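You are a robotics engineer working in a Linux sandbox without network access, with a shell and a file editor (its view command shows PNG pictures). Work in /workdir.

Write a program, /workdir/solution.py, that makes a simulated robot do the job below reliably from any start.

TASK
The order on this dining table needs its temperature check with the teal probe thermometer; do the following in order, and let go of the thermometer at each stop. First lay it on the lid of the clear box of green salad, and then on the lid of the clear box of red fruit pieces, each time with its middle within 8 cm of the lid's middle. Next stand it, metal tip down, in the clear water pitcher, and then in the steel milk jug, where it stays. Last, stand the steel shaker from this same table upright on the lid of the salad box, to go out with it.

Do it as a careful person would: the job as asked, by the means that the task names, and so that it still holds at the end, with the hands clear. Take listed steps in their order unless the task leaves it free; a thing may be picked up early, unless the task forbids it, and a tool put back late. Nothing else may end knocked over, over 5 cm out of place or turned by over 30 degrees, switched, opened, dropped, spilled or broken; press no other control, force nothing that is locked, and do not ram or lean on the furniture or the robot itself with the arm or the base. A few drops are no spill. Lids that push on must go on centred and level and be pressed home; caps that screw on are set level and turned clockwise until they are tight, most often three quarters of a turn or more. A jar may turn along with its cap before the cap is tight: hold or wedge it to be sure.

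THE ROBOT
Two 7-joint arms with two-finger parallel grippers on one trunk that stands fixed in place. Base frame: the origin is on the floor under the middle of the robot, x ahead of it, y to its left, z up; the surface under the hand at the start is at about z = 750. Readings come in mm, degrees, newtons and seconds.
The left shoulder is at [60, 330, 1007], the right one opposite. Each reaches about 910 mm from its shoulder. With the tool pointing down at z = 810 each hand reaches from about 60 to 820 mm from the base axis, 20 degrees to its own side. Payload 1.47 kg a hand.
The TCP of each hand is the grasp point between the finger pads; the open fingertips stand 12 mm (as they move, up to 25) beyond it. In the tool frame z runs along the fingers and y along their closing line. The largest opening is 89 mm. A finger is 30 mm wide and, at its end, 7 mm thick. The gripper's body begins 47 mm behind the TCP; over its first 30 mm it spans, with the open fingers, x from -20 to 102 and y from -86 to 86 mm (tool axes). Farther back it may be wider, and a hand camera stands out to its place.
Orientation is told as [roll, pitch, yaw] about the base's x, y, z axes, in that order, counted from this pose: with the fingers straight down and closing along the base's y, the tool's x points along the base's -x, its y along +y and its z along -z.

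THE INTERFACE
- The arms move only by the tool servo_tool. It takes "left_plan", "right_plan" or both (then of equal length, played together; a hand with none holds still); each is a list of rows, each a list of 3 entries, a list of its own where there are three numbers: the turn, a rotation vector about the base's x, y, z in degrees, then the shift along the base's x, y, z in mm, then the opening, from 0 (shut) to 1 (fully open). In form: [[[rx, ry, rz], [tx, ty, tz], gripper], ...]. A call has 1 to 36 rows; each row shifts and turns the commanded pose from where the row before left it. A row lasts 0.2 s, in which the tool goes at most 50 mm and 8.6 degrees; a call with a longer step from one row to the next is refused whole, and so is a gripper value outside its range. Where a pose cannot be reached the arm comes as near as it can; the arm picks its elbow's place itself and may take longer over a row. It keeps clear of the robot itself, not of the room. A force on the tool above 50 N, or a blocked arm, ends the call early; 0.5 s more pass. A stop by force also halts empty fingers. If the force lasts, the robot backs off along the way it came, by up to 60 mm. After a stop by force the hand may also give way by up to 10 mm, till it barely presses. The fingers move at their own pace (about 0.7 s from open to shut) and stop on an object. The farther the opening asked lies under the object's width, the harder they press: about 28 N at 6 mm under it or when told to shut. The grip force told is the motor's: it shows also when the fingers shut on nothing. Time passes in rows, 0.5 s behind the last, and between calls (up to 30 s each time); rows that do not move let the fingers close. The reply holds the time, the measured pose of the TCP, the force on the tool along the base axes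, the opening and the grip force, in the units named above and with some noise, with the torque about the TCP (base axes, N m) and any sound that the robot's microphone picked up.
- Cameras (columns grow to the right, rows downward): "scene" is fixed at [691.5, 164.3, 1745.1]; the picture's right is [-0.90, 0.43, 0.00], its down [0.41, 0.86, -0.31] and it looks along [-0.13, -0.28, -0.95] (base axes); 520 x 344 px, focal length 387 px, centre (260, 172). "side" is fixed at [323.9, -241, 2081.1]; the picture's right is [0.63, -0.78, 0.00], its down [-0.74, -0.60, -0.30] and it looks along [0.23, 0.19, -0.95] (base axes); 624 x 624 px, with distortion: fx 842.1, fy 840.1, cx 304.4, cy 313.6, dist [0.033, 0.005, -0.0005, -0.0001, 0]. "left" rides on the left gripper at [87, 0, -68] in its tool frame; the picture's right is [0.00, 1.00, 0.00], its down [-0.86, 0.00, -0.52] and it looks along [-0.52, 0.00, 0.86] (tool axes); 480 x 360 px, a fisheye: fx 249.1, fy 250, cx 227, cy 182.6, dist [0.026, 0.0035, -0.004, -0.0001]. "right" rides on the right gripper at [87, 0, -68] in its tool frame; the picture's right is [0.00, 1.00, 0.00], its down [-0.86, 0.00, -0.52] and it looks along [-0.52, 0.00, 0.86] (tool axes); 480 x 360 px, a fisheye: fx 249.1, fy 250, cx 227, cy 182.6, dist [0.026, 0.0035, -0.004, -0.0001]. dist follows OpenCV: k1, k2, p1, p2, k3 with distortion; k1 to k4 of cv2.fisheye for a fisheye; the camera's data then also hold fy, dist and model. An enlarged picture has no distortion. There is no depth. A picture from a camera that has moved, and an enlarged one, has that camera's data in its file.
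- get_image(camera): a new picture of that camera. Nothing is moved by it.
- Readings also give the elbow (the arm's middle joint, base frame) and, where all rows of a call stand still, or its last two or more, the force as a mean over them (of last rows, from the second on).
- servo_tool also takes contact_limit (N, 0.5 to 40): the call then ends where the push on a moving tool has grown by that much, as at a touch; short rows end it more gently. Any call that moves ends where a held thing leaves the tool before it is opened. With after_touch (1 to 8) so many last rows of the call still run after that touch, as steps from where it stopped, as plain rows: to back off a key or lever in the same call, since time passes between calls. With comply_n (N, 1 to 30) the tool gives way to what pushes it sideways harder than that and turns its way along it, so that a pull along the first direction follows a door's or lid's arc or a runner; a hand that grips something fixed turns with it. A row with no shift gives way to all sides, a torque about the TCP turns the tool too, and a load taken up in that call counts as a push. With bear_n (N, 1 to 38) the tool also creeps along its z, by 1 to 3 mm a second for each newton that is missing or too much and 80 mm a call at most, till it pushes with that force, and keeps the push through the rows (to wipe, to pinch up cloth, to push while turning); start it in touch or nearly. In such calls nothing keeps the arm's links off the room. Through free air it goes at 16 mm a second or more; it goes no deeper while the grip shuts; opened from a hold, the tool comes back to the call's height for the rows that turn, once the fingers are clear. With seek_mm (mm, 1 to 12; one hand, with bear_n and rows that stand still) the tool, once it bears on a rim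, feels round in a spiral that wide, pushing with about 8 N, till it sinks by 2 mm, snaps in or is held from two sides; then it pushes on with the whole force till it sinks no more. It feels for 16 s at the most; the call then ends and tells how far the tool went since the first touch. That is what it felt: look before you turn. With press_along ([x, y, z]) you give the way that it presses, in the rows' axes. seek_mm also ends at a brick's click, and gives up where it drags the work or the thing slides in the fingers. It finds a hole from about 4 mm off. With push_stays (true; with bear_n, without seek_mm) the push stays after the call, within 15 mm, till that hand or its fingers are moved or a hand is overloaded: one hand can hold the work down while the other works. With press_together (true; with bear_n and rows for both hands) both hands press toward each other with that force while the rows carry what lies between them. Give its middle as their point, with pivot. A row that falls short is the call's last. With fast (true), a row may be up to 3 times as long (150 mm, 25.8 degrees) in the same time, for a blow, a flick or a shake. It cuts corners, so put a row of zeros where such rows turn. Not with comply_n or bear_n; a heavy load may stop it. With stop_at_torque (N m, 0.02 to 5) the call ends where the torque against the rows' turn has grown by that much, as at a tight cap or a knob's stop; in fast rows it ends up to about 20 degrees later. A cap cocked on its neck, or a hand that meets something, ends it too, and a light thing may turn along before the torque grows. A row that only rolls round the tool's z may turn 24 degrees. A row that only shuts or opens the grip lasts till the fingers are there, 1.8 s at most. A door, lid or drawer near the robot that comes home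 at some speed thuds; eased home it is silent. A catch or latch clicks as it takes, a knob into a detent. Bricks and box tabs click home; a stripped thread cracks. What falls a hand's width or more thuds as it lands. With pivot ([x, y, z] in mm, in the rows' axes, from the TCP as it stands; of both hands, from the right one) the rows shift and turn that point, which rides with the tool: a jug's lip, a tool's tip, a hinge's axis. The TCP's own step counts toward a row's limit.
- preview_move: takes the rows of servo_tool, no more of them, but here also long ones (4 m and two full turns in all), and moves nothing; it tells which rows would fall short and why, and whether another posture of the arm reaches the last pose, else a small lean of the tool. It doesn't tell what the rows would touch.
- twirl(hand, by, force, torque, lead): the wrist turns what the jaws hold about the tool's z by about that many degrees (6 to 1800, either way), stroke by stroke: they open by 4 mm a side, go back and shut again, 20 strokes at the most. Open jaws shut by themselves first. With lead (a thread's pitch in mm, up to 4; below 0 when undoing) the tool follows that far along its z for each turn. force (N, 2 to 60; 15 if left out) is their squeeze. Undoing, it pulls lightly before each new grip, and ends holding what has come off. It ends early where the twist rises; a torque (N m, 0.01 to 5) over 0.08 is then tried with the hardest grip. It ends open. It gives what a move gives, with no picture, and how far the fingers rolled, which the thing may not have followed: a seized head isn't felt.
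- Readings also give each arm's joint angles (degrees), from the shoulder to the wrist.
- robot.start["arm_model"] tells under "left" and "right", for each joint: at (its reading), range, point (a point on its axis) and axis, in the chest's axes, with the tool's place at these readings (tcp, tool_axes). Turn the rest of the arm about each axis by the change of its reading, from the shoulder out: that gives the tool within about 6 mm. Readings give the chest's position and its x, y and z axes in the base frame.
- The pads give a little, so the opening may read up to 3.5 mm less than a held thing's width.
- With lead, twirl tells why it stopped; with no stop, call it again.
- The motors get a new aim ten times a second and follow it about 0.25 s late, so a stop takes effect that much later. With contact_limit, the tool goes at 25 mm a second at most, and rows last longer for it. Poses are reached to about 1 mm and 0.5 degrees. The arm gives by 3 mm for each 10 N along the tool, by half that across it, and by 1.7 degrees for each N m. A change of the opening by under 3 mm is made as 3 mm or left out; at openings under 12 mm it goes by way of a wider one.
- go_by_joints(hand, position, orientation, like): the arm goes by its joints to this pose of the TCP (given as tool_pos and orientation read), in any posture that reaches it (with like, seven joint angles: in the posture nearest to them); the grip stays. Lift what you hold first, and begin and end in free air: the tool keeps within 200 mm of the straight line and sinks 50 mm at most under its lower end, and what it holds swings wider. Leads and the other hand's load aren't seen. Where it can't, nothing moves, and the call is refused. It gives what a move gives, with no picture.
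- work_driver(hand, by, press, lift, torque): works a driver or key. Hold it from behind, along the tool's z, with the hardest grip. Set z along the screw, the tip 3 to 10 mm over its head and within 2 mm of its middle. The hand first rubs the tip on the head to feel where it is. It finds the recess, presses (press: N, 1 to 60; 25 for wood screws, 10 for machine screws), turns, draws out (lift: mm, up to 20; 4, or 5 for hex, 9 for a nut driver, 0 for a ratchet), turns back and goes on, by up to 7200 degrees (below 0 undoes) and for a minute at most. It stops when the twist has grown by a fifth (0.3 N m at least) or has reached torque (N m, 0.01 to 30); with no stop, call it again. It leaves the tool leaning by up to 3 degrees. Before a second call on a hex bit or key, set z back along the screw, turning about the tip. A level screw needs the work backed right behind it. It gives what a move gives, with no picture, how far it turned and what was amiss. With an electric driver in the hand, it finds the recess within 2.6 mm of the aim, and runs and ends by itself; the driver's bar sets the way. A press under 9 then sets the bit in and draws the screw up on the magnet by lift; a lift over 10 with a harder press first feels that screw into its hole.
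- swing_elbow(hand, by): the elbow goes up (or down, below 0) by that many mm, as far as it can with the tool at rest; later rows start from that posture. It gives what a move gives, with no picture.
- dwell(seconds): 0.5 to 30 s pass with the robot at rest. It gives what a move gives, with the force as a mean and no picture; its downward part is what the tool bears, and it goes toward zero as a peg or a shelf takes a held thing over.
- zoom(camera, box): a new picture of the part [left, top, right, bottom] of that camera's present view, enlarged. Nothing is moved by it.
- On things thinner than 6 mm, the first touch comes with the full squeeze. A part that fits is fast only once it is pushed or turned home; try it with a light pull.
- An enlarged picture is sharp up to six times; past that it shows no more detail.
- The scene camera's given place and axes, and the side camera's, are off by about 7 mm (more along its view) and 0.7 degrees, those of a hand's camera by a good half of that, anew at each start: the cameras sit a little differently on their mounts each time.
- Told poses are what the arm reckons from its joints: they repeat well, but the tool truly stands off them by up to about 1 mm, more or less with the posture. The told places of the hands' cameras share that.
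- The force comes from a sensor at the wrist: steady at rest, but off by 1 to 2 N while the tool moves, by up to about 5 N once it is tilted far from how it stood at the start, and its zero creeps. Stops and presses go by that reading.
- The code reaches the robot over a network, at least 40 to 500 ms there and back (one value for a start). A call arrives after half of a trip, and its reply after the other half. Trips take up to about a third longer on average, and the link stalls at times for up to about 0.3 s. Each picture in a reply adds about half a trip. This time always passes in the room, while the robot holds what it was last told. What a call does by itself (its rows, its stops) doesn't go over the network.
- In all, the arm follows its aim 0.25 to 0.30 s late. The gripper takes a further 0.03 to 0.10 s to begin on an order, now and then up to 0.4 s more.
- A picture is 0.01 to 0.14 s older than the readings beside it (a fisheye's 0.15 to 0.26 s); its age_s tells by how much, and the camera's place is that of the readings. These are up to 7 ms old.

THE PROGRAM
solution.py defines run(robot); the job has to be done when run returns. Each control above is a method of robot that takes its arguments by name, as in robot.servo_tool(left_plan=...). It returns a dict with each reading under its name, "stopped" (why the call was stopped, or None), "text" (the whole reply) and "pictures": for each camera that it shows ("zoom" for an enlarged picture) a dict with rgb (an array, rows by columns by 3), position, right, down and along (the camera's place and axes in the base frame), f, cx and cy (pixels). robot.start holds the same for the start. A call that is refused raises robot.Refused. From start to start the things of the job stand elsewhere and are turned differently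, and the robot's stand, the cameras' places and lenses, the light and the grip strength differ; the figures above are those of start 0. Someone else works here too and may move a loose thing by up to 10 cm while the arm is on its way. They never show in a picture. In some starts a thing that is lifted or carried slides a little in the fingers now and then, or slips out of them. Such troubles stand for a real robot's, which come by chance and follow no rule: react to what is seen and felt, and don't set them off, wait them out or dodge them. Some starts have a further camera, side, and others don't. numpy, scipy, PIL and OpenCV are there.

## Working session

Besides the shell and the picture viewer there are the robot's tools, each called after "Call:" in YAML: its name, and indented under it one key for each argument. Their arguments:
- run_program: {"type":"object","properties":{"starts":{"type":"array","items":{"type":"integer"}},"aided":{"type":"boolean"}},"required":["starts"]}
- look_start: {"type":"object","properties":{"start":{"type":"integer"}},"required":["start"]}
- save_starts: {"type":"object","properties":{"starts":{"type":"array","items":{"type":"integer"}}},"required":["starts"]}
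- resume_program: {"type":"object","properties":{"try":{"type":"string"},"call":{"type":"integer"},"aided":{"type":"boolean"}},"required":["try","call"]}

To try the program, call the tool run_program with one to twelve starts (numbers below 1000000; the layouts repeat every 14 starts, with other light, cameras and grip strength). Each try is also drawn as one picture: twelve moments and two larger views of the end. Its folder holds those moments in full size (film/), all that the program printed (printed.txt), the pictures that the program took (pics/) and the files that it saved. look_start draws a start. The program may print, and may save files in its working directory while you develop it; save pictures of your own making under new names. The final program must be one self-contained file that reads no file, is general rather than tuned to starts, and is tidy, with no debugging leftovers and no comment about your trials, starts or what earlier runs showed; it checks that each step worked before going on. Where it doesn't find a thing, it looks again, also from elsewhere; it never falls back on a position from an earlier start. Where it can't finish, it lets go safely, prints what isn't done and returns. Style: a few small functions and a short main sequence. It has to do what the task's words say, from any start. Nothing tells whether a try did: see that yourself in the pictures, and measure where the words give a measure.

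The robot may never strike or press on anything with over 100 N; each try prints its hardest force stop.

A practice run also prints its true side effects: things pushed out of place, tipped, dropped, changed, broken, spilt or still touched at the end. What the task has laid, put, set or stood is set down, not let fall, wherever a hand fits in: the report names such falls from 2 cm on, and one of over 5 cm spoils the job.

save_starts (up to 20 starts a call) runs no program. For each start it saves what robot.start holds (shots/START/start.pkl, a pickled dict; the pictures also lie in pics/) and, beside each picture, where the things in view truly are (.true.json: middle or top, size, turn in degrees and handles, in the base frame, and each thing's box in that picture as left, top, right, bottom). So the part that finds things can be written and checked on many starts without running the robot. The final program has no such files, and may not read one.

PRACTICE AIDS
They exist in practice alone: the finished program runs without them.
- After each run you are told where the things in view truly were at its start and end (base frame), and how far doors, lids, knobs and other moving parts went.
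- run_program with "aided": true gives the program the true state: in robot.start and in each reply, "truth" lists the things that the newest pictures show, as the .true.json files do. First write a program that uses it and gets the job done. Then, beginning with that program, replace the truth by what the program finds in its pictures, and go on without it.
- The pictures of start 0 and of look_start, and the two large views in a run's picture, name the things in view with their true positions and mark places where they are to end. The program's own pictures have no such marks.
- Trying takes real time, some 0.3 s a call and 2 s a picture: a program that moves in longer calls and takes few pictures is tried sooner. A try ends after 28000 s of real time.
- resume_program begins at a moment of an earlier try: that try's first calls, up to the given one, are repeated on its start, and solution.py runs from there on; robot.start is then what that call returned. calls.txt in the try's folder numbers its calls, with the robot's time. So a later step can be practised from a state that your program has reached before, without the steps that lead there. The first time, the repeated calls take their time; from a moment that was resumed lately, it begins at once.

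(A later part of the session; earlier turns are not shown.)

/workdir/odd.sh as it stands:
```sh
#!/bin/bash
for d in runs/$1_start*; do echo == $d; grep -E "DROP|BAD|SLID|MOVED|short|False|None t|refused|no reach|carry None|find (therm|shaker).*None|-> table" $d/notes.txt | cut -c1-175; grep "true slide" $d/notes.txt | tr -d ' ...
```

Call:
run_program:
  starts: [128,135,136,137,138,139,140,141,142,143,144,145]
  aided: true

```text
start 128: the program ran to its end; ended at 487 s after 200 calls; force stops 0; side effects: none; picture: runs/038_start128/film.png
truly, at the start (base frame, mm): probe thermometer middle [408.0, -43.0, 760.0], turned -6.0 degrees; salad box middle [572.0, 67.0, 780.0], turned 68.0 degrees; fruit box middle [380.0, 123.0, 780.0], turned -56.0 degrees; water pitcher top [540.0, -200.0, 754.0], turned -100.0 degrees; oregano shaker middle [440.0, 330.0, 815.0], turned 0.0 degrees; water pitcher middle [540.0, -229.0, 830.0], turned 0.0 degrees; milk jug middle [778.0, 134.0, 825.0], turned 60.0 degrees
truly, at the end (base frame, mm): probe thermometer middle [744.0, 147.0, 859.0], turned -176.0 degrees; salad box middle [572.0, 67.0, 780.0], turned 68.0 degrees; fruit box middle [380.0, 123.0, 780.0], turned -56.0 degrees; oregano shaker middle [571.0, 67.0, 875.0], turned -20.0 degrees; water pitcher middle [540.0, -229.0, 830.0], turned 0.0 degrees

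start 135: the program ran to its end; ended at 375 s after 157 calls; force stops 0; side effects: none; picture: runs/038_start135/film.png
truly, at the start (base frame, mm): probe thermometer middle [410.0, -54.0, 760.0], turned 15.0 degrees; salad box middle [631.0, 166.0, 780.0], turned 131.0 degrees; fruit box middle [365.0, 172.0, 780.0], turned 62.0 degrees; water pitcher top [540.0, -200.0, 754.0], turned -100.0 degrees; oregano shaker middle [440.0, 330.0, 815.0], turned 0.0 degrees; water pitcher middle [540.0, -229.0, 830.0], turned 0.0 degrees; milk jug middle [693.0, -65.0, 825.0], turned -11.0 degrees
truly, at the end (base frame, mm): probe thermometer middle [690.0, -34.0, 859.0], turned 148.0 degrees; salad box middle [631.0, 166.0, 780.0], turned 131.0 degrees; fruit box middle [365.0, 172.0, 780.0], turned 62.0 degrees; oregano shaker middle [631.0, 164.0, 875.0], turned -21.0 degrees; water pitcher middle [540.0, -228.0, 830.0], turned 0.0 degrees

start 136: the program ran to its end; ended at 349 s after 153 calls; force stops 0; side effects: none; picture: runs/038_start136/film.png
truly, at the start (base frame, mm): probe thermometer middle [404.0, -125.0, 760.0], turned 103.0 degrees; salad box middle [563.0, 66.0, 780.0], turned -89.0 degrees; fruit box middle [374.0, 91.0, 780.0], turned 66.0 degrees; water pitcher top [540.0, -300.0, 754.0], turned -100.0 degrees; oregano shaker middle [440.0, 230.0, 815.0], turned 0.0 degrees; water pitcher middle [540.0, -329.0, 830.0], turned 0.0 degrees
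truly, at the end (base frame, mm): probe thermometer middle [734.0, -145.0, 859.0], turned -179.0 degrees; salad box middle [563.0, 66.0, 780.0], turned -89.0 degrees; fruit box middle [374.0, 91.0, 780.0], turned 66.0 degrees; water pitcher top [540.0, -300.0, 754.0], turned -100.0 degrees; oregano shaker middle [566.0, 70.0, 875.0], turned -20.0 degrees; water pitcher middle [540.0, -329.0, 830.0], turned 0.0 degrees

start 137: the program ran to its end; ended at 371 s after 170 calls; force stops 0; side effects: none; picture: runs/038_start137/film.png
truly, at the start (base frame, mm): probe thermometer middle [481.0, -76.0, 760.0], turned -180.0 degrees; salad box middle [726.0, 67.0, 780.0], turned -10.0 degrees; fruit box middle [393.0, 81.0, 780.0], turned 125.0 degrees; water pitcher top [540.0, -300.0, 754.0], turned -100.0 degrees; oregano shaker middle [440.0, 230.0, 815.0], turned 0.0 degrees; water pitcher middle [540.0, -329.0, 830.0], turned 0.0 degrees
truly, at the end (base frame, mm): probe thermometer middle [822.0, -92.0, 859.0], turned 180.0 degrees; salad box middle [726.0, 67.0, 780.0], turned -10.0 degrees; fruit box middle [393.0, 81.0, 780.0], turned 125.0 degrees; water pitcher top [540.0, -300.0, 754.0], turned -100.0 degrees; oregano shaker middle [723.0, 68.0, 875.0], turned 55.0 degrees; water pitcher middle [540.0, -329.0, 830.0], turned 0.0 degrees

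start 138: the program ran to its end; ended at 380 s after 171 calls; force stops 0; side effects: none; picture: runs/038_start138/film.png
truly, at the start (base frame, mm): probe thermometer middle [460.0, -138.0, 760.0], turned -76.0 degrees; salad box middle [639.0, 139.0, 780.0], turned 73.0 degrees; fruit box middle [413.0, 53.0, 780.0], turned -173.0 degrees; oregano shaker middle [490.0, 280.0, 815.0], turned 0.0 degrees; water pitcher middle [590.0, -279.0, 830.0], turned 0.0 degrees
truly, at the end (base frame, mm): probe thermometer middle [707.0, -96.0, 859.0], turned 149.0 degrees; salad box middle [639.0, 139.0, 780.0], turned 73.0 degrees; fruit box middle [413.0, 53.0, 780.0], turned -173.0 degrees; water pitcher top [590.0, -250.0, 754.0], turned -100.0 degrees; oregano shaker middle [642.0, 140.0, 875.0], turned -20.0 degrees; water pitcher middle [590.0, -279.0, 830.0], turned 0.0 degrees

start 139: the program ran to its end; ended at 462 s after 204 calls; force stops 0; side effects: none; picture: runs/038_start139/film.png
truly, at the start (base frame, mm): probe thermometer middle [312.0, -4.0, 760.0], turned -85.0 degrees; salad box middle [603.0, 82.0, 780.0], turned 132.0 degrees; fruit box middle [446.0, 31.0, 780.0], turned -108.0 degrees; oregano shaker middle [390.0, 230.0, 815.0], turned 0.0 degrees; water pitcher middle [490.0, -329.0, 830.0], turned 0.0 degrees
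truly, at the end (base frame, mm): probe thermometer middle [749.0, -71.0, 859.0], turned -171.0 degrees; salad box middle [603.0, 82.0, 780.0], turned 132.0 degrees; fruit box middle [446.0, 31.0, 780.0], turned -108.0 degrees; water pitcher top [490.0, -300.0, 754.0], turned -100.0 degrees; oregano shaker middle [606.0, 78.0, 875.0], turned 1.0 degrees; water pitcher middle [490.0, -329.0, 830.0], turned 0.0 degrees

start 140: the program ran to its end; ended at 2312 s after 918 calls; force stops 0; side effects: shaker tipped; shaker was dropped, not set down; picture: runs/038_start140/film.png
truly, at the start (base frame, mm): probe thermometer middle [474.0, -134.0, 760.0], turned 77.0 degrees; salad box middle [868.0, 10.0, 780.0], turned 90.0 degrees; fruit box middle [598.0, 7.0, 780.0], turned -86.0 degrees; oregano shaker middle [490.0, 230.0, 815.0], turned 0.0 degrees; water pitcher middle [590.0, -329.0, 830.0], turned 0.0 degrees
truly, at the end (base frame, mm): probe thermometer middle [816.0, -157.0, 859.0], turned 22.0 degrees; salad box middle [868.0, 10.0, 780.0], turned 90.0 degrees; fruit box middle [598.0, 7.0, 780.0], turned -86.0 degrees; water pitcher top [590.0, -300.0, 754.0], turned -100.0 degrees; oregano shaker middle [489.0, 459.0, 489.0], turned 133.0 degrees; water pitcher middle [590.0, -329.0, 830.0], turned 0.0 degrees
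Stopped: the shaker doesn't stay at the salad box. Not done: shaker to the salad box

start 141: the program ran to its end; ended at 342 s after 150 calls; force stops 0; side effects: none; picture: runs/038_start141/film.png
truly, at the start (base frame, mm): probe thermometer middle [428.0, -186.0, 760.0], turned -176.0 degrees; salad box middle [810.0, 47.0, 780.0], turned -125.0 degrees; fruit box middle [384.0, 50.0, 780.0], turned 0.0 degrees; water pitcher top [540.0, -300.0, 754.0], turned -100.0 degrees; oregano shaker middle [440.0, 230.0, 815.0], turned 0.0 degrees; water pitcher middle [540.0, -329.0, 830.0], turned 0.0 degrees; milk jug middle [652.0, 49.0, 825.0], turned 4.0 degrees
truly, at the end (base frame, mm): probe thermometer middle [643.0, 73.0, 859.0], turned -144.0 degrees; salad box middle [810.0, 47.0, 780.0], turned -125.0 degrees; fruit box middle [384.0, 50.0, 780.0], turned 0.0 degrees; water pitcher top [540.0, -300.0, 754.0], turned -100.0 degrees; oregano shaker middle [812.0, 50.0, 875.0], turned -80.0 degrees; water pitcher middle [540.0, -329.0, 830.0], turned 0.0 degrees

start 142: the program ran to its end; ended at 344 s after 157 calls; force stops 0; side effects: none; picture: runs/038_start142/film.png
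truly, at the start (base frame, mm): probe thermometer middle [408.0, -43.0, 760.0], turned -6.0 degrees; salad box middle [572.0, 67.0, 780.0], turned 68.0 degrees; fruit box middle [380.0, 123.0, 780.0], turned -56.0 degrees; water pitcher top [540.0, -200.0, 754.0], turned -100.0 degrees; oregano shaker middle [440.0, 330.0, 815.0], turned 0.0 degrees; water pitcher middle [540.0, -229.0, 830.0], turned 0.0 degrees; milk jug middle [778.0, 134.0, 825.0], turned 60.0 degrees
truly, at the end (base frame, mm): probe thermometer middle [744.0, 147.0, 859.0], turned -179.0 degrees; salad box middle [572.0, 67.0, 780.0], turned 68.0 degrees; fruit box middle [380.0, 123.0, 780.0], turned -56.0 degrees; oregano shaker middle [571.0, 64.0, 875.0], turned -20.0 degrees; water pitcher middle [540.0, -229.0, 830.0], turned 0.0 degrees

start 143: the program ran to its end; ended at 398 s after 151 calls; force stops 0; side effects: none; picture: runs/038_start143/film.png
truly, at the start (base frame, mm): probe thermometer middle [315.0, -222.0, 760.0], turned 95.0 degrees; salad box middle [748.0, 107.0, 780.0], turned 48.0 degrees; fruit box middle [417.0, 84.0, 780.0], turned 115.0 degrees; oregano shaker middle [390.0, 280.0, 815.0], turned 0.0 degrees; water pitcher middle [490.0, -279.0, 830.0], turned 0.0 degrees; milk jug middle [657.0, -163.0, 825.0], turned -1.0 degrees
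truly, at the end (base frame, mm): probe thermometer middle [652.0, -128.0, 859.0], turned 137.0 degrees; salad box middle [748.0, 107.0, 780.0], turned 48.0 degrees; fruit box middle [417.0, 84.0, 780.0], turned 115.0 degrees; oregano shaker middle [752.0, 112.0, 875.0], turned -110.0 degrees; water pitcher middle [490.0, -278.0, 830.0], turned 0.0 degrees

start 144: the program ran to its end; ended at 428 s after 190 calls; force stops 0; side effects: none; picture: runs/038_start144/film.png
truly, at the start (base frame, mm): probe thermometer middle [378.0, -152.0, 760.0], turned -111.0 degrees; salad box middle [676.0, 75.0, 780.0], turned -155.0 degrees; fruit box middle [534.0, 20.0, 780.0], turned 88.0 degrees; water pitcher top [540.0, -300.0, 754.0], turned -100.0 degrees; oregano shaker middle [440.0, 230.0, 815.0], turned 0.0 degrees; water pitcher middle [540.0, -329.0, 830.0], turned 0.0 degrees; milk jug middle [750.0, -171.0, 825.0], turned 65.0 degrees
truly, at the end (base frame, mm): probe thermometer middle [715.0, -159.0, 859.0], turned -180.0 degrees; salad box middle [676.0, 75.0, 780.0], turned -155.0 degrees; fruit box middle [534.0, 20.0, 780.0], turned 88.0 degrees; water pitcher top [540.0, -300.0, 754.0], turned -100.0 degrees; oregano shaker middle [679.0, 75.0, 875.0], turned -8.0 degrees; water pitcher middle [540.0, -329.0, 830.0], turned 0.0 degrees

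start 145: the program ran to its end; ended at 383 s after 153 calls; force stops 0; side effects: none; picture: runs/038_start145/film.png
truly, at the start (base frame, mm): probe thermometer middle [464.0, -211.0, 760.0], turned 0.0 degrees; salad box middle [512.0, -32.0, 780.0], turned -122.0 degrees; fruit box middle [358.0, 105.0, 780.0], turned 178.0 degrees; oregano shaker middle [440.0, 230.0, 815.0], turned 0.0 degrees; water pitcher middle [540.0, -329.0, 830.0], turned 0.0 degrees
truly, at the end (base frame, mm): probe thermometer middle [818.0, -118.0, 859.0], turned -171.0 degrees; salad box middle [512.0, -32.0, 780.0], turned -122.0 degrees; fruit box middle [358.0, 105.0, 780.0], turned 178.0 degrees; water pitcher top [540.0, -300.0, 754.0], turned -100.0 degrees; oregano shaker middle [512.0, -29.0, 875.0], turned -30.0 degrees; water pitcher middle [540.0, -329.0, 830.0], turned 0.0 degrees
```

```bash
cd /workdir && ls && ./odd.sh 038 | tail -80; cat runs/038_start140/notes.txt | tail -60
```

```text
aided_main.py
c0.txt
c1.txt
cal1.py
cal2.py
cal3.py
cal4.py
chain.py
cov.py
data.py
dbg.py
drop.py
e0.txt
e1.txt
end0.pkl
end1.pkl
end1.py
end2.py
end3.py
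end4.py
end5.py
end6.py
endf0.pkl
endf1.pkl
ev.py
ev1.py
ev10.py
ev11.py
ev12.py
ev13.py
ev14.py
ev14b.py
ev2.py
ev3.py
ev4.py
ev5.py
ev6.py
ev7.py
ev8.py
ev9.py
fing.pkl
geo.py
holds.pkl
holds2.pkl
lay.pkl
layouts.py
lean.py
m0.txt
m1.py
m1.txt
m2.py
main.py
main_v13.py
main_v15.py
main_v21.py
main_v26.py
main_v27.py
main_v28.py
main_v29.py
main_v30.py
mk11.py
mk12.py
mklay.py
mont.py
motion.py
mp.py
mv1.py
mv10.py
mv2.py
mv3.py
mv4.py
mv5.py
mv6.py
mv6_0.pkl
mv6_1.pkl
mv7.py
mv8.py
mv8_0.pkl
mv8_1.pkl
mv9.py
n0.txt
n1.txt
nohold.py
odd.sh
ov.py
ov2.py
peek.py
pics
rp.py
runs
sheet.py
shots
solution.py
st5.py
start0
stills.pkl
stops.py
t1.py
t2.py
t3.py
t4.py
tab.py
testplan.py
topple.py
truecam.pkl
v
vis0.py
vis1.py
vision.py
wedge.py
worlds14.pkl
    find shaker [188, 190, 192, 189, 191, 193] None (4.5s)
    find shaker [194, 196, 198, 200, 195, 197, 199, 201] [584.1, -383.7, 859.0, 0.0, 0.0] ev [0.06, 0.0, 0.1, 0.08, 0.01, 0.19, 0.09, 0.47] err [95.1, -842.7, 326.0, 0.0, -93.
shaker -> salad box: None t=1154 (0.3s)
shaker -> table: ('right', [584.2, -384.1, 861.0, 105.0, 10.0], [0.0, -0.0, 2.0, 0.0, -10.0]) t=1182 (10.7s)
    find shaker [203, 204, 205] None (1.9s)
  pick False width 88.7 (12.4s)
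    find shaker [206, 207, 208] None (2.0s)
    find shaker [209, 211, 213, 210, 212, 214] None (3.9s)
    find shaker [215, 217, 219, 221, 216, 218, 220, 222] [584.3, -384.6, 859.0, 0.0, 0.0] ev [0.06, 0.0, 0.09, 0.09, 0.01, 0.17, 0.09, 0.48] err [95.3, -843.6, 326.0, 0.0, -93
shaker -> salad box: None t=1260 (0.3s)
shaker -> table: ('right', [584.3, -384.9, 861.0, 90.0, 10.0], [0.0, -0.0, 2.0, 0.0, -10.0]) t=1290 (18.4s)
    find shaker [224, 225, 226] None (2.0s)
  pick False width 88.7 (16.9s)
    find shaker [227, 228, 229] None (2.1s)
    find shaker [230, 232, 234, 231, 233, 235] None (4.3s)
    find shaker [236, 238, 240, 242, 237, 239, 241, 243] [583.5, -384.1, 859.0, 0.0, 0.0] ev [0.05, 0.0, 0.09, 0.1, 0.01, 0.18, 0.09, 0.48] err [94.5, -843.1, 326.0, 0.0, -93.
    find shaker [245, 247, 249, 246, 248, 250] None (4.0s)
    find shaker [251, 253, 255, 257, 252, 254, 256, 258] [584.2, -384.2, 859.0, 0.0, 0.0] ev [0.05, 0.0, 0.09, 0.09, 0.01, 0.18, 0.1, 0.49] err [95.2, -843.2, 326.0, 0.0, -93.
shaker -> salad box: None t=1454 (0.3s)
shaker -> table: ('right', [584.2, -384.2, 861.0, -90.0, 0.0], [0.0, 0.0, 2.0, 0.0, 0.0]) t=1484 (20.2s)
    find shaker [260, 261, 262] None (2.0s)
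  pick False width 88.7 (16.3s)
    find shaker [263, 264, 265] None (2.1s)
    find shaker [266, 268, 270, 267, 269, 271] None (4.1s)
    find shaker [272, 274, 276, 278, 273, 275, 277, 279] [583.6, -384.2, 859.0, 0.0, 0.0] ev [0.05, 0.0, 0.1, 0.08, 0.01, 0.18, 0.08, 0.46] err [94.6, -843.2, 326.0, 0.0, -93.
shaker -> salad box: None t=1564 (0.3s)
shaker -> table: ('right', [583.6, -384.2, 861.0, 90.0, 0.0], [0.0, 0.0, 2.0, 0.0, 0.0]) t=1594 (17.0s)
    find shaker [281, 282, 283] None (1.9s)
  pick False width 88.7 (15.7s)
    find shaker [284, 285, 286] None (2.0s)
    find shaker [287, 289, 291, 288, 290, 292] None (4.0s)
    find shaker [293, 295, 297, 299, 294, 296, 298, 300] [583.1, -384.1, 859.0, 0.0, 0.0] ev [0.05, 0.0, 0.1, 0.09, 0.01, 0.2, 0.08, 0.45] err [94.1, -843.1, 326.0, 0.0, -93.0
shaker -> salad box: None t=1673 (0.3s)
shaker -> table: ('right', [583.1, -384.1, 861.0, -105.0, 0.0], [0.0, 0.0, 2.0, 0.0, 0.0]) t=1704 (20.9s)
    find shaker [302, 303, 304] None (1.8s)
  pick False width 88.7 (15.8s)
    find shaker [305, 306, 307] None (1.9s)
    find shaker [308, 310, 312, 309, 311, 313] None (4.1s)
    find shaker [314, 316, 318, 320, 315, 317, 319, 321] [584.4, -384.2, 859.0, 0.0, 0.0] ev [0.05, 0.0, 0.09, 0.1, 0.01, 0.17, 0.09, 0.46] err [95.4, -843.2, 326.0, 0.0, -93.
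shaker -> salad box: None t=1782 (0.3s)
shaker -> table: ('right', [584.4, -384.2, 861.0, -75.0, 0.0], [0.0, 0.0, 2.0, 0.0, 0.0]) t=1813 (20.5s)
    find shaker [323, 324, 325] None (2.0s)
  pick False width 88.7 (15.3s)
    find shaker [326, 327, 328] None (2.0s)
    find shaker [329, 331, 333, 330, 332, 334] None (4.0s)
    find shaker [335, 337, 339, 341, 336, 338, 340, 342] [584.3, -384.2, 859.0, 0.0, 0.0] ev [0.05, 0.0, 0.09, 0.1, 0.01, 0.18, 0.08, 0.47] err [95.3, -843.2, 326.0, 0.0, -93.
    find shaker [344, 346, 348, 345, 347, 349] None (3.4s)
    find shaker [350, 352, 354, 356, 351, 353, 355, 357] [584.2, -383.8, 859.0, 0.0, 0.0] ev [0.05, 0.0, 0.09, 0.07, 0.01, 0.18, 0.07, 0.48] err [95.2, -842.8, 326.0, 0.0, -93
shaker -> salad box: None t=1975 (0.3s)
shaker -> table: ('right', [584.6, -385.3, 860.3, 105.0, 50.0], [-0.0, -0.0, 2.0, 0.0, -50.0]) t=2002 (16.5s)
    find shaker [359, 360, 361] None (1.6s)
  pick False width 88.7 (17.4s)
    find shaker [362, 363, 364] None (1.9s)
    find shaker [365, 367, 369, 366, 368, 370] None (3.8s)
    find shaker [371, 373, 375, 377, 372, 374, 376, 378] [584.2, -384.6, 859.0, 0.0, 0.0] ev [0.05, 0.0, 0.09, 0.08, 0.01, 0.18, 0.09, 0.48] err [95.2, -843.6, 326.0, 0.0, -93
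shaker -> salad box: None t=2082 (0.3s)
shaker -> table: ('right', [584.2, -384.6, 861.0, 105.0, 0.0], [0.0, 0.0, 2.0, 0.0, 0.0]) t=2109 (13.9s)
    find shaker [380, 381, 382] None (1.8s)
  pick False width 88.7 (14.8s)
    find shaker [383, 384, 385] None (2.0s)
    find shaker [386, 388, 390, 387, 389, 391] None (3.7s)
    find shaker [392, 394, 396, 398, 393, 395, 397, 399] [583.8, -384.0, 859.0, 0.0, 0.0] ev [0.05, 0.0, 0.09, 0.08, 0.01, 0.19, 0.07, 0.45] err [94.8, -843.0, 326.0, 0.0, -93
shaker -> salad box: None t=2186 (0.3s)
shaker -> table: ('right', [583.8, -385.6, 860.3, 90.0, 50.0], [-0.0, -0.0, 2.0, 0.0, -50.0]) t=2213 (15.1s)
    find shaker [401, 402, 403] None (1.7s)
  pick False width 88.7 (17.5s)
    find shaker [404, 405, 406] None (1.8s)
    find shaker [407, 409, 411, 408, 410, 412] None (3.8s)
    find shaker [413, 415, 417, 419, 414, 416, 418, 420] [583.7, -384.3, 859.0, 0.0, 0.0] ev [0.05, 0.0, 0.08, 0.09, 0.01, 0.18, 0.1, 0.47] err [94.7, -843.3, 326.0, 0.0, -93.
Stopped: the shaker doesn't stay at the salad box. Not done: shaker to the salad box
== runs/038_start141
== runs/038_start142
== runs/038_start143
    find shaker [60, 61, 62] [761.4, 112.4, 919.0, 0.0, 0.0] ev [1.23, 0.13, 0.88] err [9.4, 0.4, 0.0, 0.0, 0.0] BAD (0.5s)
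== runs/038_start144
    move left short by [-0.3, 0.2, -0.3, 0.0, 0.1] stopped in row 4 (left hand): the held thing left the tool; the commanded pose is now the measured one 0.0 t 80.2
  pick False width 54.0 (101.3s)
    move left short by [-0.7, 0.5, -0.0, -0.2, 0.2] stopped in row 3 (left hand): the held thing left the tool; the commanded pose is now the measured one 6.0 t 178.5
  pick False width 54.0 (56.2s)
== runs/038_start145
    find water pitcher [344, 346, 348, 345, 347, 349] [588.7, -300.6, 910.0, 272.0, 0.0] ev [0.52, 0.8, 0.49, 0.67, 0.65, 0.74] err [-1.3, -0.6, 0.0, 2.0, 0.0] (1.8s)
    find milk jug [344, 346, 348, 345, 347, 349] [808.0, -160.0, 900.0, 216.0, 0.0] ev [0.16, 1.13, 0.53, 0.0, 0.73, 1.23] err [-0.1, -2.5, 0.0, -1.2, 0.0] (0.8s)
    find thermometer [344, 346, 348, 345, 347, 349] [843.4, -146.7, 910.8, 195.8, 30.1] ev [0.0, 0.85, 0.27, 0.0, 1.0, 1.14] err [-0.5, -0.9, -3.1, -6.0, 1.4] (8.6s)
    find salad box [350, 352, 354, 356, 351, 353, 355, 357] [868.9, 6.3, 810.0, -0.6, 0.0] ev [0.21, 0.6, 0.0, 0.21, 0.22, 0.61, 0.0, 0.08] err [0.9, -3.7, 0.0, -0.6, 0.0] (0.9s)
    find fruit box [350, 352, 354, 356, 351, 353, 355, 357] [598.2, 5.4, 810.0, 3.1, 0.0] ev [0.52, 0.21, 0.77, 0.38, 0.65, 0.4, 0.46, 0.4] err [0.2, -1.6, 0.0, -0.9, 0.0] (0.9s)
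    find shaker [350, 352, 354, 356, 351, 353, 355, 357] [584.2, -383.8, 859.0, 0.0, 0.0] ev [0.05, 0.0, 0.09, 0.07, 0.01, 0.18, 0.07, 0.48] err [95.2, -842.8, 326.0, 0.0, -93.0] BAD (1.1s)
    find water pitcher [350, 352, 354, 356, 351, 353, 355, 357] [589.2, -300.6, 910.0, 270.0, 0.0] ev [0.47, 0.13, 0.67, 0.51, 0.82, 0.64, 0.3, 0.8] err [-0.8, -0.6, 0.0, 0.0, 0.0] (2.4s)
    find milk jug [350, 352, 354, 356, 351, 353, 355, 357] [808.4, -159.9, 900.0, 218.0, 0.0] ev [0.0, 0.87, 0.0, 0.55, 0.91, 0.88, 0.0, 1.28] err [0.3, -2.4, 0.0, 0.8, 0.0] (1.0s)
    find thermometer [350, 352, 354, 356, 351, 353, 355, 357] [842.9, -146.7, 912.7, 201.0, 28.8] ev [0.0, 0.23, 0.0, 0.18, 0.15, 1.33, 0.0, 1.17] err [-1.0, -0.8, -1.1, -0.8, 0.1] (12.0s)
shaker -> salad box: None t=1975 (0.3s)
shaker -> table: ('right', [584.6, -385.3, 860.3, 105.0, 50.0], [-0.0, -0.0, 2.0, 0.0, -50.0]) t=2002 (16.5s)
    find shaker [359, 360, 361] None (1.6s)
  pick False width 88.7 (17.4s)
    find shaker [362, 363, 364] None (1.9s)
    find salad box [365, 367, 369, 366, 368, 370] [864.7, 5.3, 810.0, -2.0, 0.0] ev [0.0, 0.52, 0.26, 0.0, 0.57, 0.09] err [-3.3, -4.7, 0.0, -2.0, 0.0] (0.7s)
    find fruit box [365, 367, 369, 366, 368, 370] [599.6, 7.1, 810.0, 4.5, 0.0] ev [1.01, 0.39, 0.4, 0.58, 0.28, 0.47] err [1.6, 0.1, 0.0, 0.5, 0.0] (0.7s)
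    find shaker [365, 367, 369, 366, 368, 370] None (3.8s)
    find water pitcher [365, 367, 369, 366, 368, 370] [588.7, -300.2, 910.0, 272.0, 0.0] ev [0.52, 0.78, 0.49, 0.67, 0.67, 0.75] err [-1.3, -0.2, 0.0, 2.0, 0.0] (2.0s)
    find milk jug [365, 367, 369, 366, 368, 370] [808.1, -159.7, 900.0, 218.0, 0.0] ev [0.17, 1.14, 0.56, 0.0, 0.79, 1.27] err [0.0, -2.2, 0.0, 0.8, 0.0] (0.9s)
    find thermometer [365, 367, 369, 366, 368, 370] [843.5, -146.6, 911.0, 198.5, 29.9] ev [0.0, 0.66, 0.19, 0.0, 1.21, 1.19] err [-0.3, -0.8, -2.8, -3.4, 1.2] (9.7s)
    find salad box [371, 373, 375, 377, 372, 374, 376, 378] [868.4, 6.4, 810.0, -1.0, 0.0] ev [0.26, 0.64, 0.0, 0.21, 0.22, 0.64, 0.0, 0.08] err [0.4, -3.6, 0.0, -1.0, 0.0] (1.0s)
    find fruit box [371, 373, 375, 377, 372, 374, 376, 378] [598.3, 5.7, 810.0, 3.0, 0.0] ev [0.56, 0.21, 0.79, 0.41, 0.64, 0.41, 0.45, 0.42] err [0.3, -1.3, 0.0, -1.0, 0.0] (0.9s)
    find shaker [371, 373, 375, 377, 372, 374, 376, 378] [584.2, -384.6, 859.0, 0.0, 0.0] ev [0.05, 0.0, 0.09, 0.08, 0.01, 0.18, 0.09, 0.48] err [95.2, -843.6, 326.0, 0.0, -93.0] BAD (1.3s)
    find water pitcher [371, 373, 375, 377, 372, 374, 376, 378] [589.1, -300.7, 910.0, 270.0, 0.0] ev [0.47, 0.13, 0.63, 0.5, 0.78, 0.64, 0.31, 0.77] err [-0.9, -0.7, 0.0, 0.0, 0.0] (2.7s)
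    find milk jug [371, 373, 375, 377, 372, 374, 376, 378] [808.5, -159.8, 900.0, 218.0, 0.0] ev [0.0, 0.87, 0.0, 0.57, 0.91, 0.87, 0.0, 1.3] err [0.4, -2.4, 0.0, 0.8, 0.0] (1.1s)
    find thermometer [371, 373, 375, 377, 372, 374, 376, 378] [842.9, -146.9, 913.1, 201.4, 28.6] ev [0.0, 0.24, 0.0, 0.23, 0.17, 1.35, 0.0, 1.16] err [-1.0, -1.1, -0.7, -0.4, -0.1] (12.6s)
shaker -> salad box: None t=2082 (0.3s)
shaker -> table: ('right', [584.2, -384.6, 861.0, 105.0, 0.0], [0.0, 0.0, 2.0, 0.0, 0.0]) t=2109 (13.9s)
    find shaker [380, 381, 382] None (1.8s)
  pick False width 88.7 (14.8s)
    find shaker [383, 384, 385] None (2.0s)
    find salad box [386, 388, 390, 387, 389, 391] [864.9, 5.4, 810.0, -2.8, 0.0] ev [0.0, 0.54, 0.26, 0.0, 0.6, 0.1] err [-3.1, -4.6, 0.0, -2.8, 0.0] (0.7s)
    find fruit box [386, 388, 390, 387, 389, 391] [598.4, 6.8, 810.0, 4.2, 0.0] ev [1.0, 0.4, 0.39, 0.67, 0.28, 0.44] err [0.4, -0.2, 0.0, 0.2, 0.0] (0.7s)
    find shaker [386, 388, 390, 387, 389, 391] None (3.7s)
    find water pitcher [386, 388, 390, 387, 389, 391] [588.5, -300.7, 910.0, 272.0, 0.0] ev [0.5, 0.78, 0.49, 0.68, 0.69, 0.76] err [-1.5, -0.7, 0.0, 2.0, 0.0] (2.0s)
    find milk jug [386, 388, 390, 387, 389, 391] [808.2, -160.3, 900.0, 216.0, 0.0] ev [0.17, 1.16, 0.58, 0.0, 0.66, 1.27] err [0.1, -2.8, 0.0, -1.2, 0.0] (0.9s)
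    find thermometer [386, 388, 390, 387, 389, 391] [843.6, -146.5, 911.0, 196.7, 29.9] ev [0.0, 0.79, 0.24, 0.0, 1.1, 1.18] err [-0.3, -0.6, -2.8, -5.1, 1.2] (9.5s)
    find salad box [392, 394, 396, 398, 393, 395, 397, 399] [868.7, 5.8, 810.0, -1.3, 0.0] ev [0.28, 0.6, 0.0, 0.2, 0.2, 0.67, 0.0, 0.09] err [0.7, -4.2, 0.0, -1.3, 0.0] (1.0s)
    find fruit box [392, 394, 396, 398, 393, 395, 397, 399] [598.1, 5.7, 810.0, 3.4, 0.0] ev [0.56, 0.21, 0.73, 0.39, 0.68, 0.43, 0.47, 0.4] err [0.1, -1.3, 0.0, -0.6, 0.0] (0.9s)
    find shaker [392, 394, 396, 398, 393, 395, 397, 399] [583.8, -384.0, 859.0, 0.0, 0.0] ev [0.05, 0.0, 0.09, 0.08, 0.01, 0.19, 0.07, 0.45] err [94.8, -843.0, 326.0, 0.0, -93.0] BAD (1.2s)
    find water pitcher [392, 394, 396, 398, 393, 395, 397, 399] [589.2, -300.6, 910.0, 270.0, 0.0] ev [0.48, 0.14, 0.66, 0.51, 0.85, 0.64, 0.29, 0.75] err [-0.8, -0.6, 0.0, 0.0, 0.0] (2.7s)
    find milk jug [392, 394, 396, 398, 393, 395, 397, 399] [808.8, -159.8, 900.0, 218.0, 0.0] ev [0.0, 0.92, 0.0, 0.64, 0.91, 0.94, 0.0, 1.31] err [0.7, -2.3, 0.0, 0.8, 0.0] (1.2s)
    find thermometer [392, 394, 396, 398, 393, 395, 397, 399] [843.3, -146.7, 912.4, 201.3, 29.0] ev [0.0, 0.24, 0.0, 0.22, 0.16, 1.37, 0.0, 1.17] err [-0.6, -0.9, -1.4, -0.5, 0.3] (12.8s)
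shaker -> salad box: None t=2186 (0.3s)
shaker -> table: ('right', [583.8, -385.6, 860.3, 90.0, 50.0], [-0.0, -0.0, 2.0, 0.0, -50.0]) t=2213 (15.1s)
    find shaker [401, 402, 403] None (1.7s)
  pick False width 88.7 (17.5s)
    find shaker [404, 405, 406] None (1.8s)
    find salad box [407, 409, 411, 408, 410, 412] [864.3, 5.3, 810.0, -2.4, 0.0] ev [0.0, 0.51, 0.24, 0.0, 0.6, 0.09] err [-3.7, -4.7, 0.0, -2.4, 0.0] (0.7s)
    find fruit box [407, 409, 411, 408, 410, 412] [599.3, 7.2, 810.0, 4.5, 0.0] ev [1.0, 0.38, 0.38, 0.63, 0.29, 0.46] err [1.3, 0.2, 0.0, 0.5, 0.0] (0.7s)
    find shaker [407, 409, 411, 408, 410, 412] None (3.8s)
    find water pitcher [407, 409, 411, 408, 410, 412] [588.5, -300.5, 910.0, 272.0, 0.0] ev [0.5, 0.79, 0.51, 0.71, 0.65, 0.75] err [-1.5, -0.5, 0.0, 2.0, 0.0] (2.0s)
    find milk jug [407, 409, 411, 408, 410, 412] [808.0, -159.7, 900.0, 218.0, 0.0] ev [0.17, 1.16, 0.54, 0.0, 0.75, 1.26] err [-0.1, -2.3, 0.0, 0.8, 0.0] (0.8s)
    find thermometer [407, 409, 411, 408, 410, 412] [843.8, -146.2, 911.3, 195.7, 29.7] ev [0.0, 0.86, 0.28, 0.0, 1.0, 1.18] err [-0.1, -0.3, -2.5, -6.1, 1.0] (9.6s)
    find salad box [413, 415, 417, 419, 414, 416, 418, 420] [868.4, 5.8, 810.0, -1.2, 0.0] ev [0.25, 0.59, 0.0, 0.22, 0.21, 0.66, 0.0, 0.09] err [0.4, -4.2, 0.0, -1.2, 0.0] (1.0s)
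    find fruit box [413, 415, 417, 419, 414, 416, 418, 420] [598.1, 5.8, 810.0, 3.4, 0.0] ev [0.56, 0.21, 0.75, 0.37, 0.64, 0.41, 0.51, 0.43] err [0.1, -1.2, 0.0, -0.6, 0.0] (0.9s)
    find shaker [413, 415, 417, 419, 414, 416, 418, 420] [583.7, -384.3, 859.0, 0.0, 0.0] ev [0.05, 0.0, 0.08, 0.09, 0.01, 0.18, 0.1, 0.47] err [94.7, -843.3, 326.0, 0.0, -93.0] BAD (1.2s)
    find water pitcher [413, 415, 417, 419, 414, 416, 418, 420] [589.3, -300.8, 910.0, 270.0, 0.0] ev [0.49, 0.13, 0.65, 0.5, 0.78, 0.6, 0.28, 0.77] err [-0.7, -0.8, 0.0, 0.0, 0.0] (2.7s)
    find milk jug [413, 415, 417, 419, 414, 416, 418, 420] [808.4, -160.1, 900.0, 218.0, 0.0] ev [0.0, 0.88, 0.0, 0.58, 0.88, 0.91, 0.0, 1.27] err [0.3, -2.6, 0.0, 0.8, 0.0] (1.2s)
    find thermometer [413, 415, 417, 419, 414, 416, 418, 420] [842.9, -146.8, 912.8, 201.4, 28.8] ev [0.0, 0.23, 0.0, 0.21, 0.17, 1.36, 0.0, 1.17] err [-1.0, -0.9, -1.0, -0.4, 0.1] (13.1s)
```

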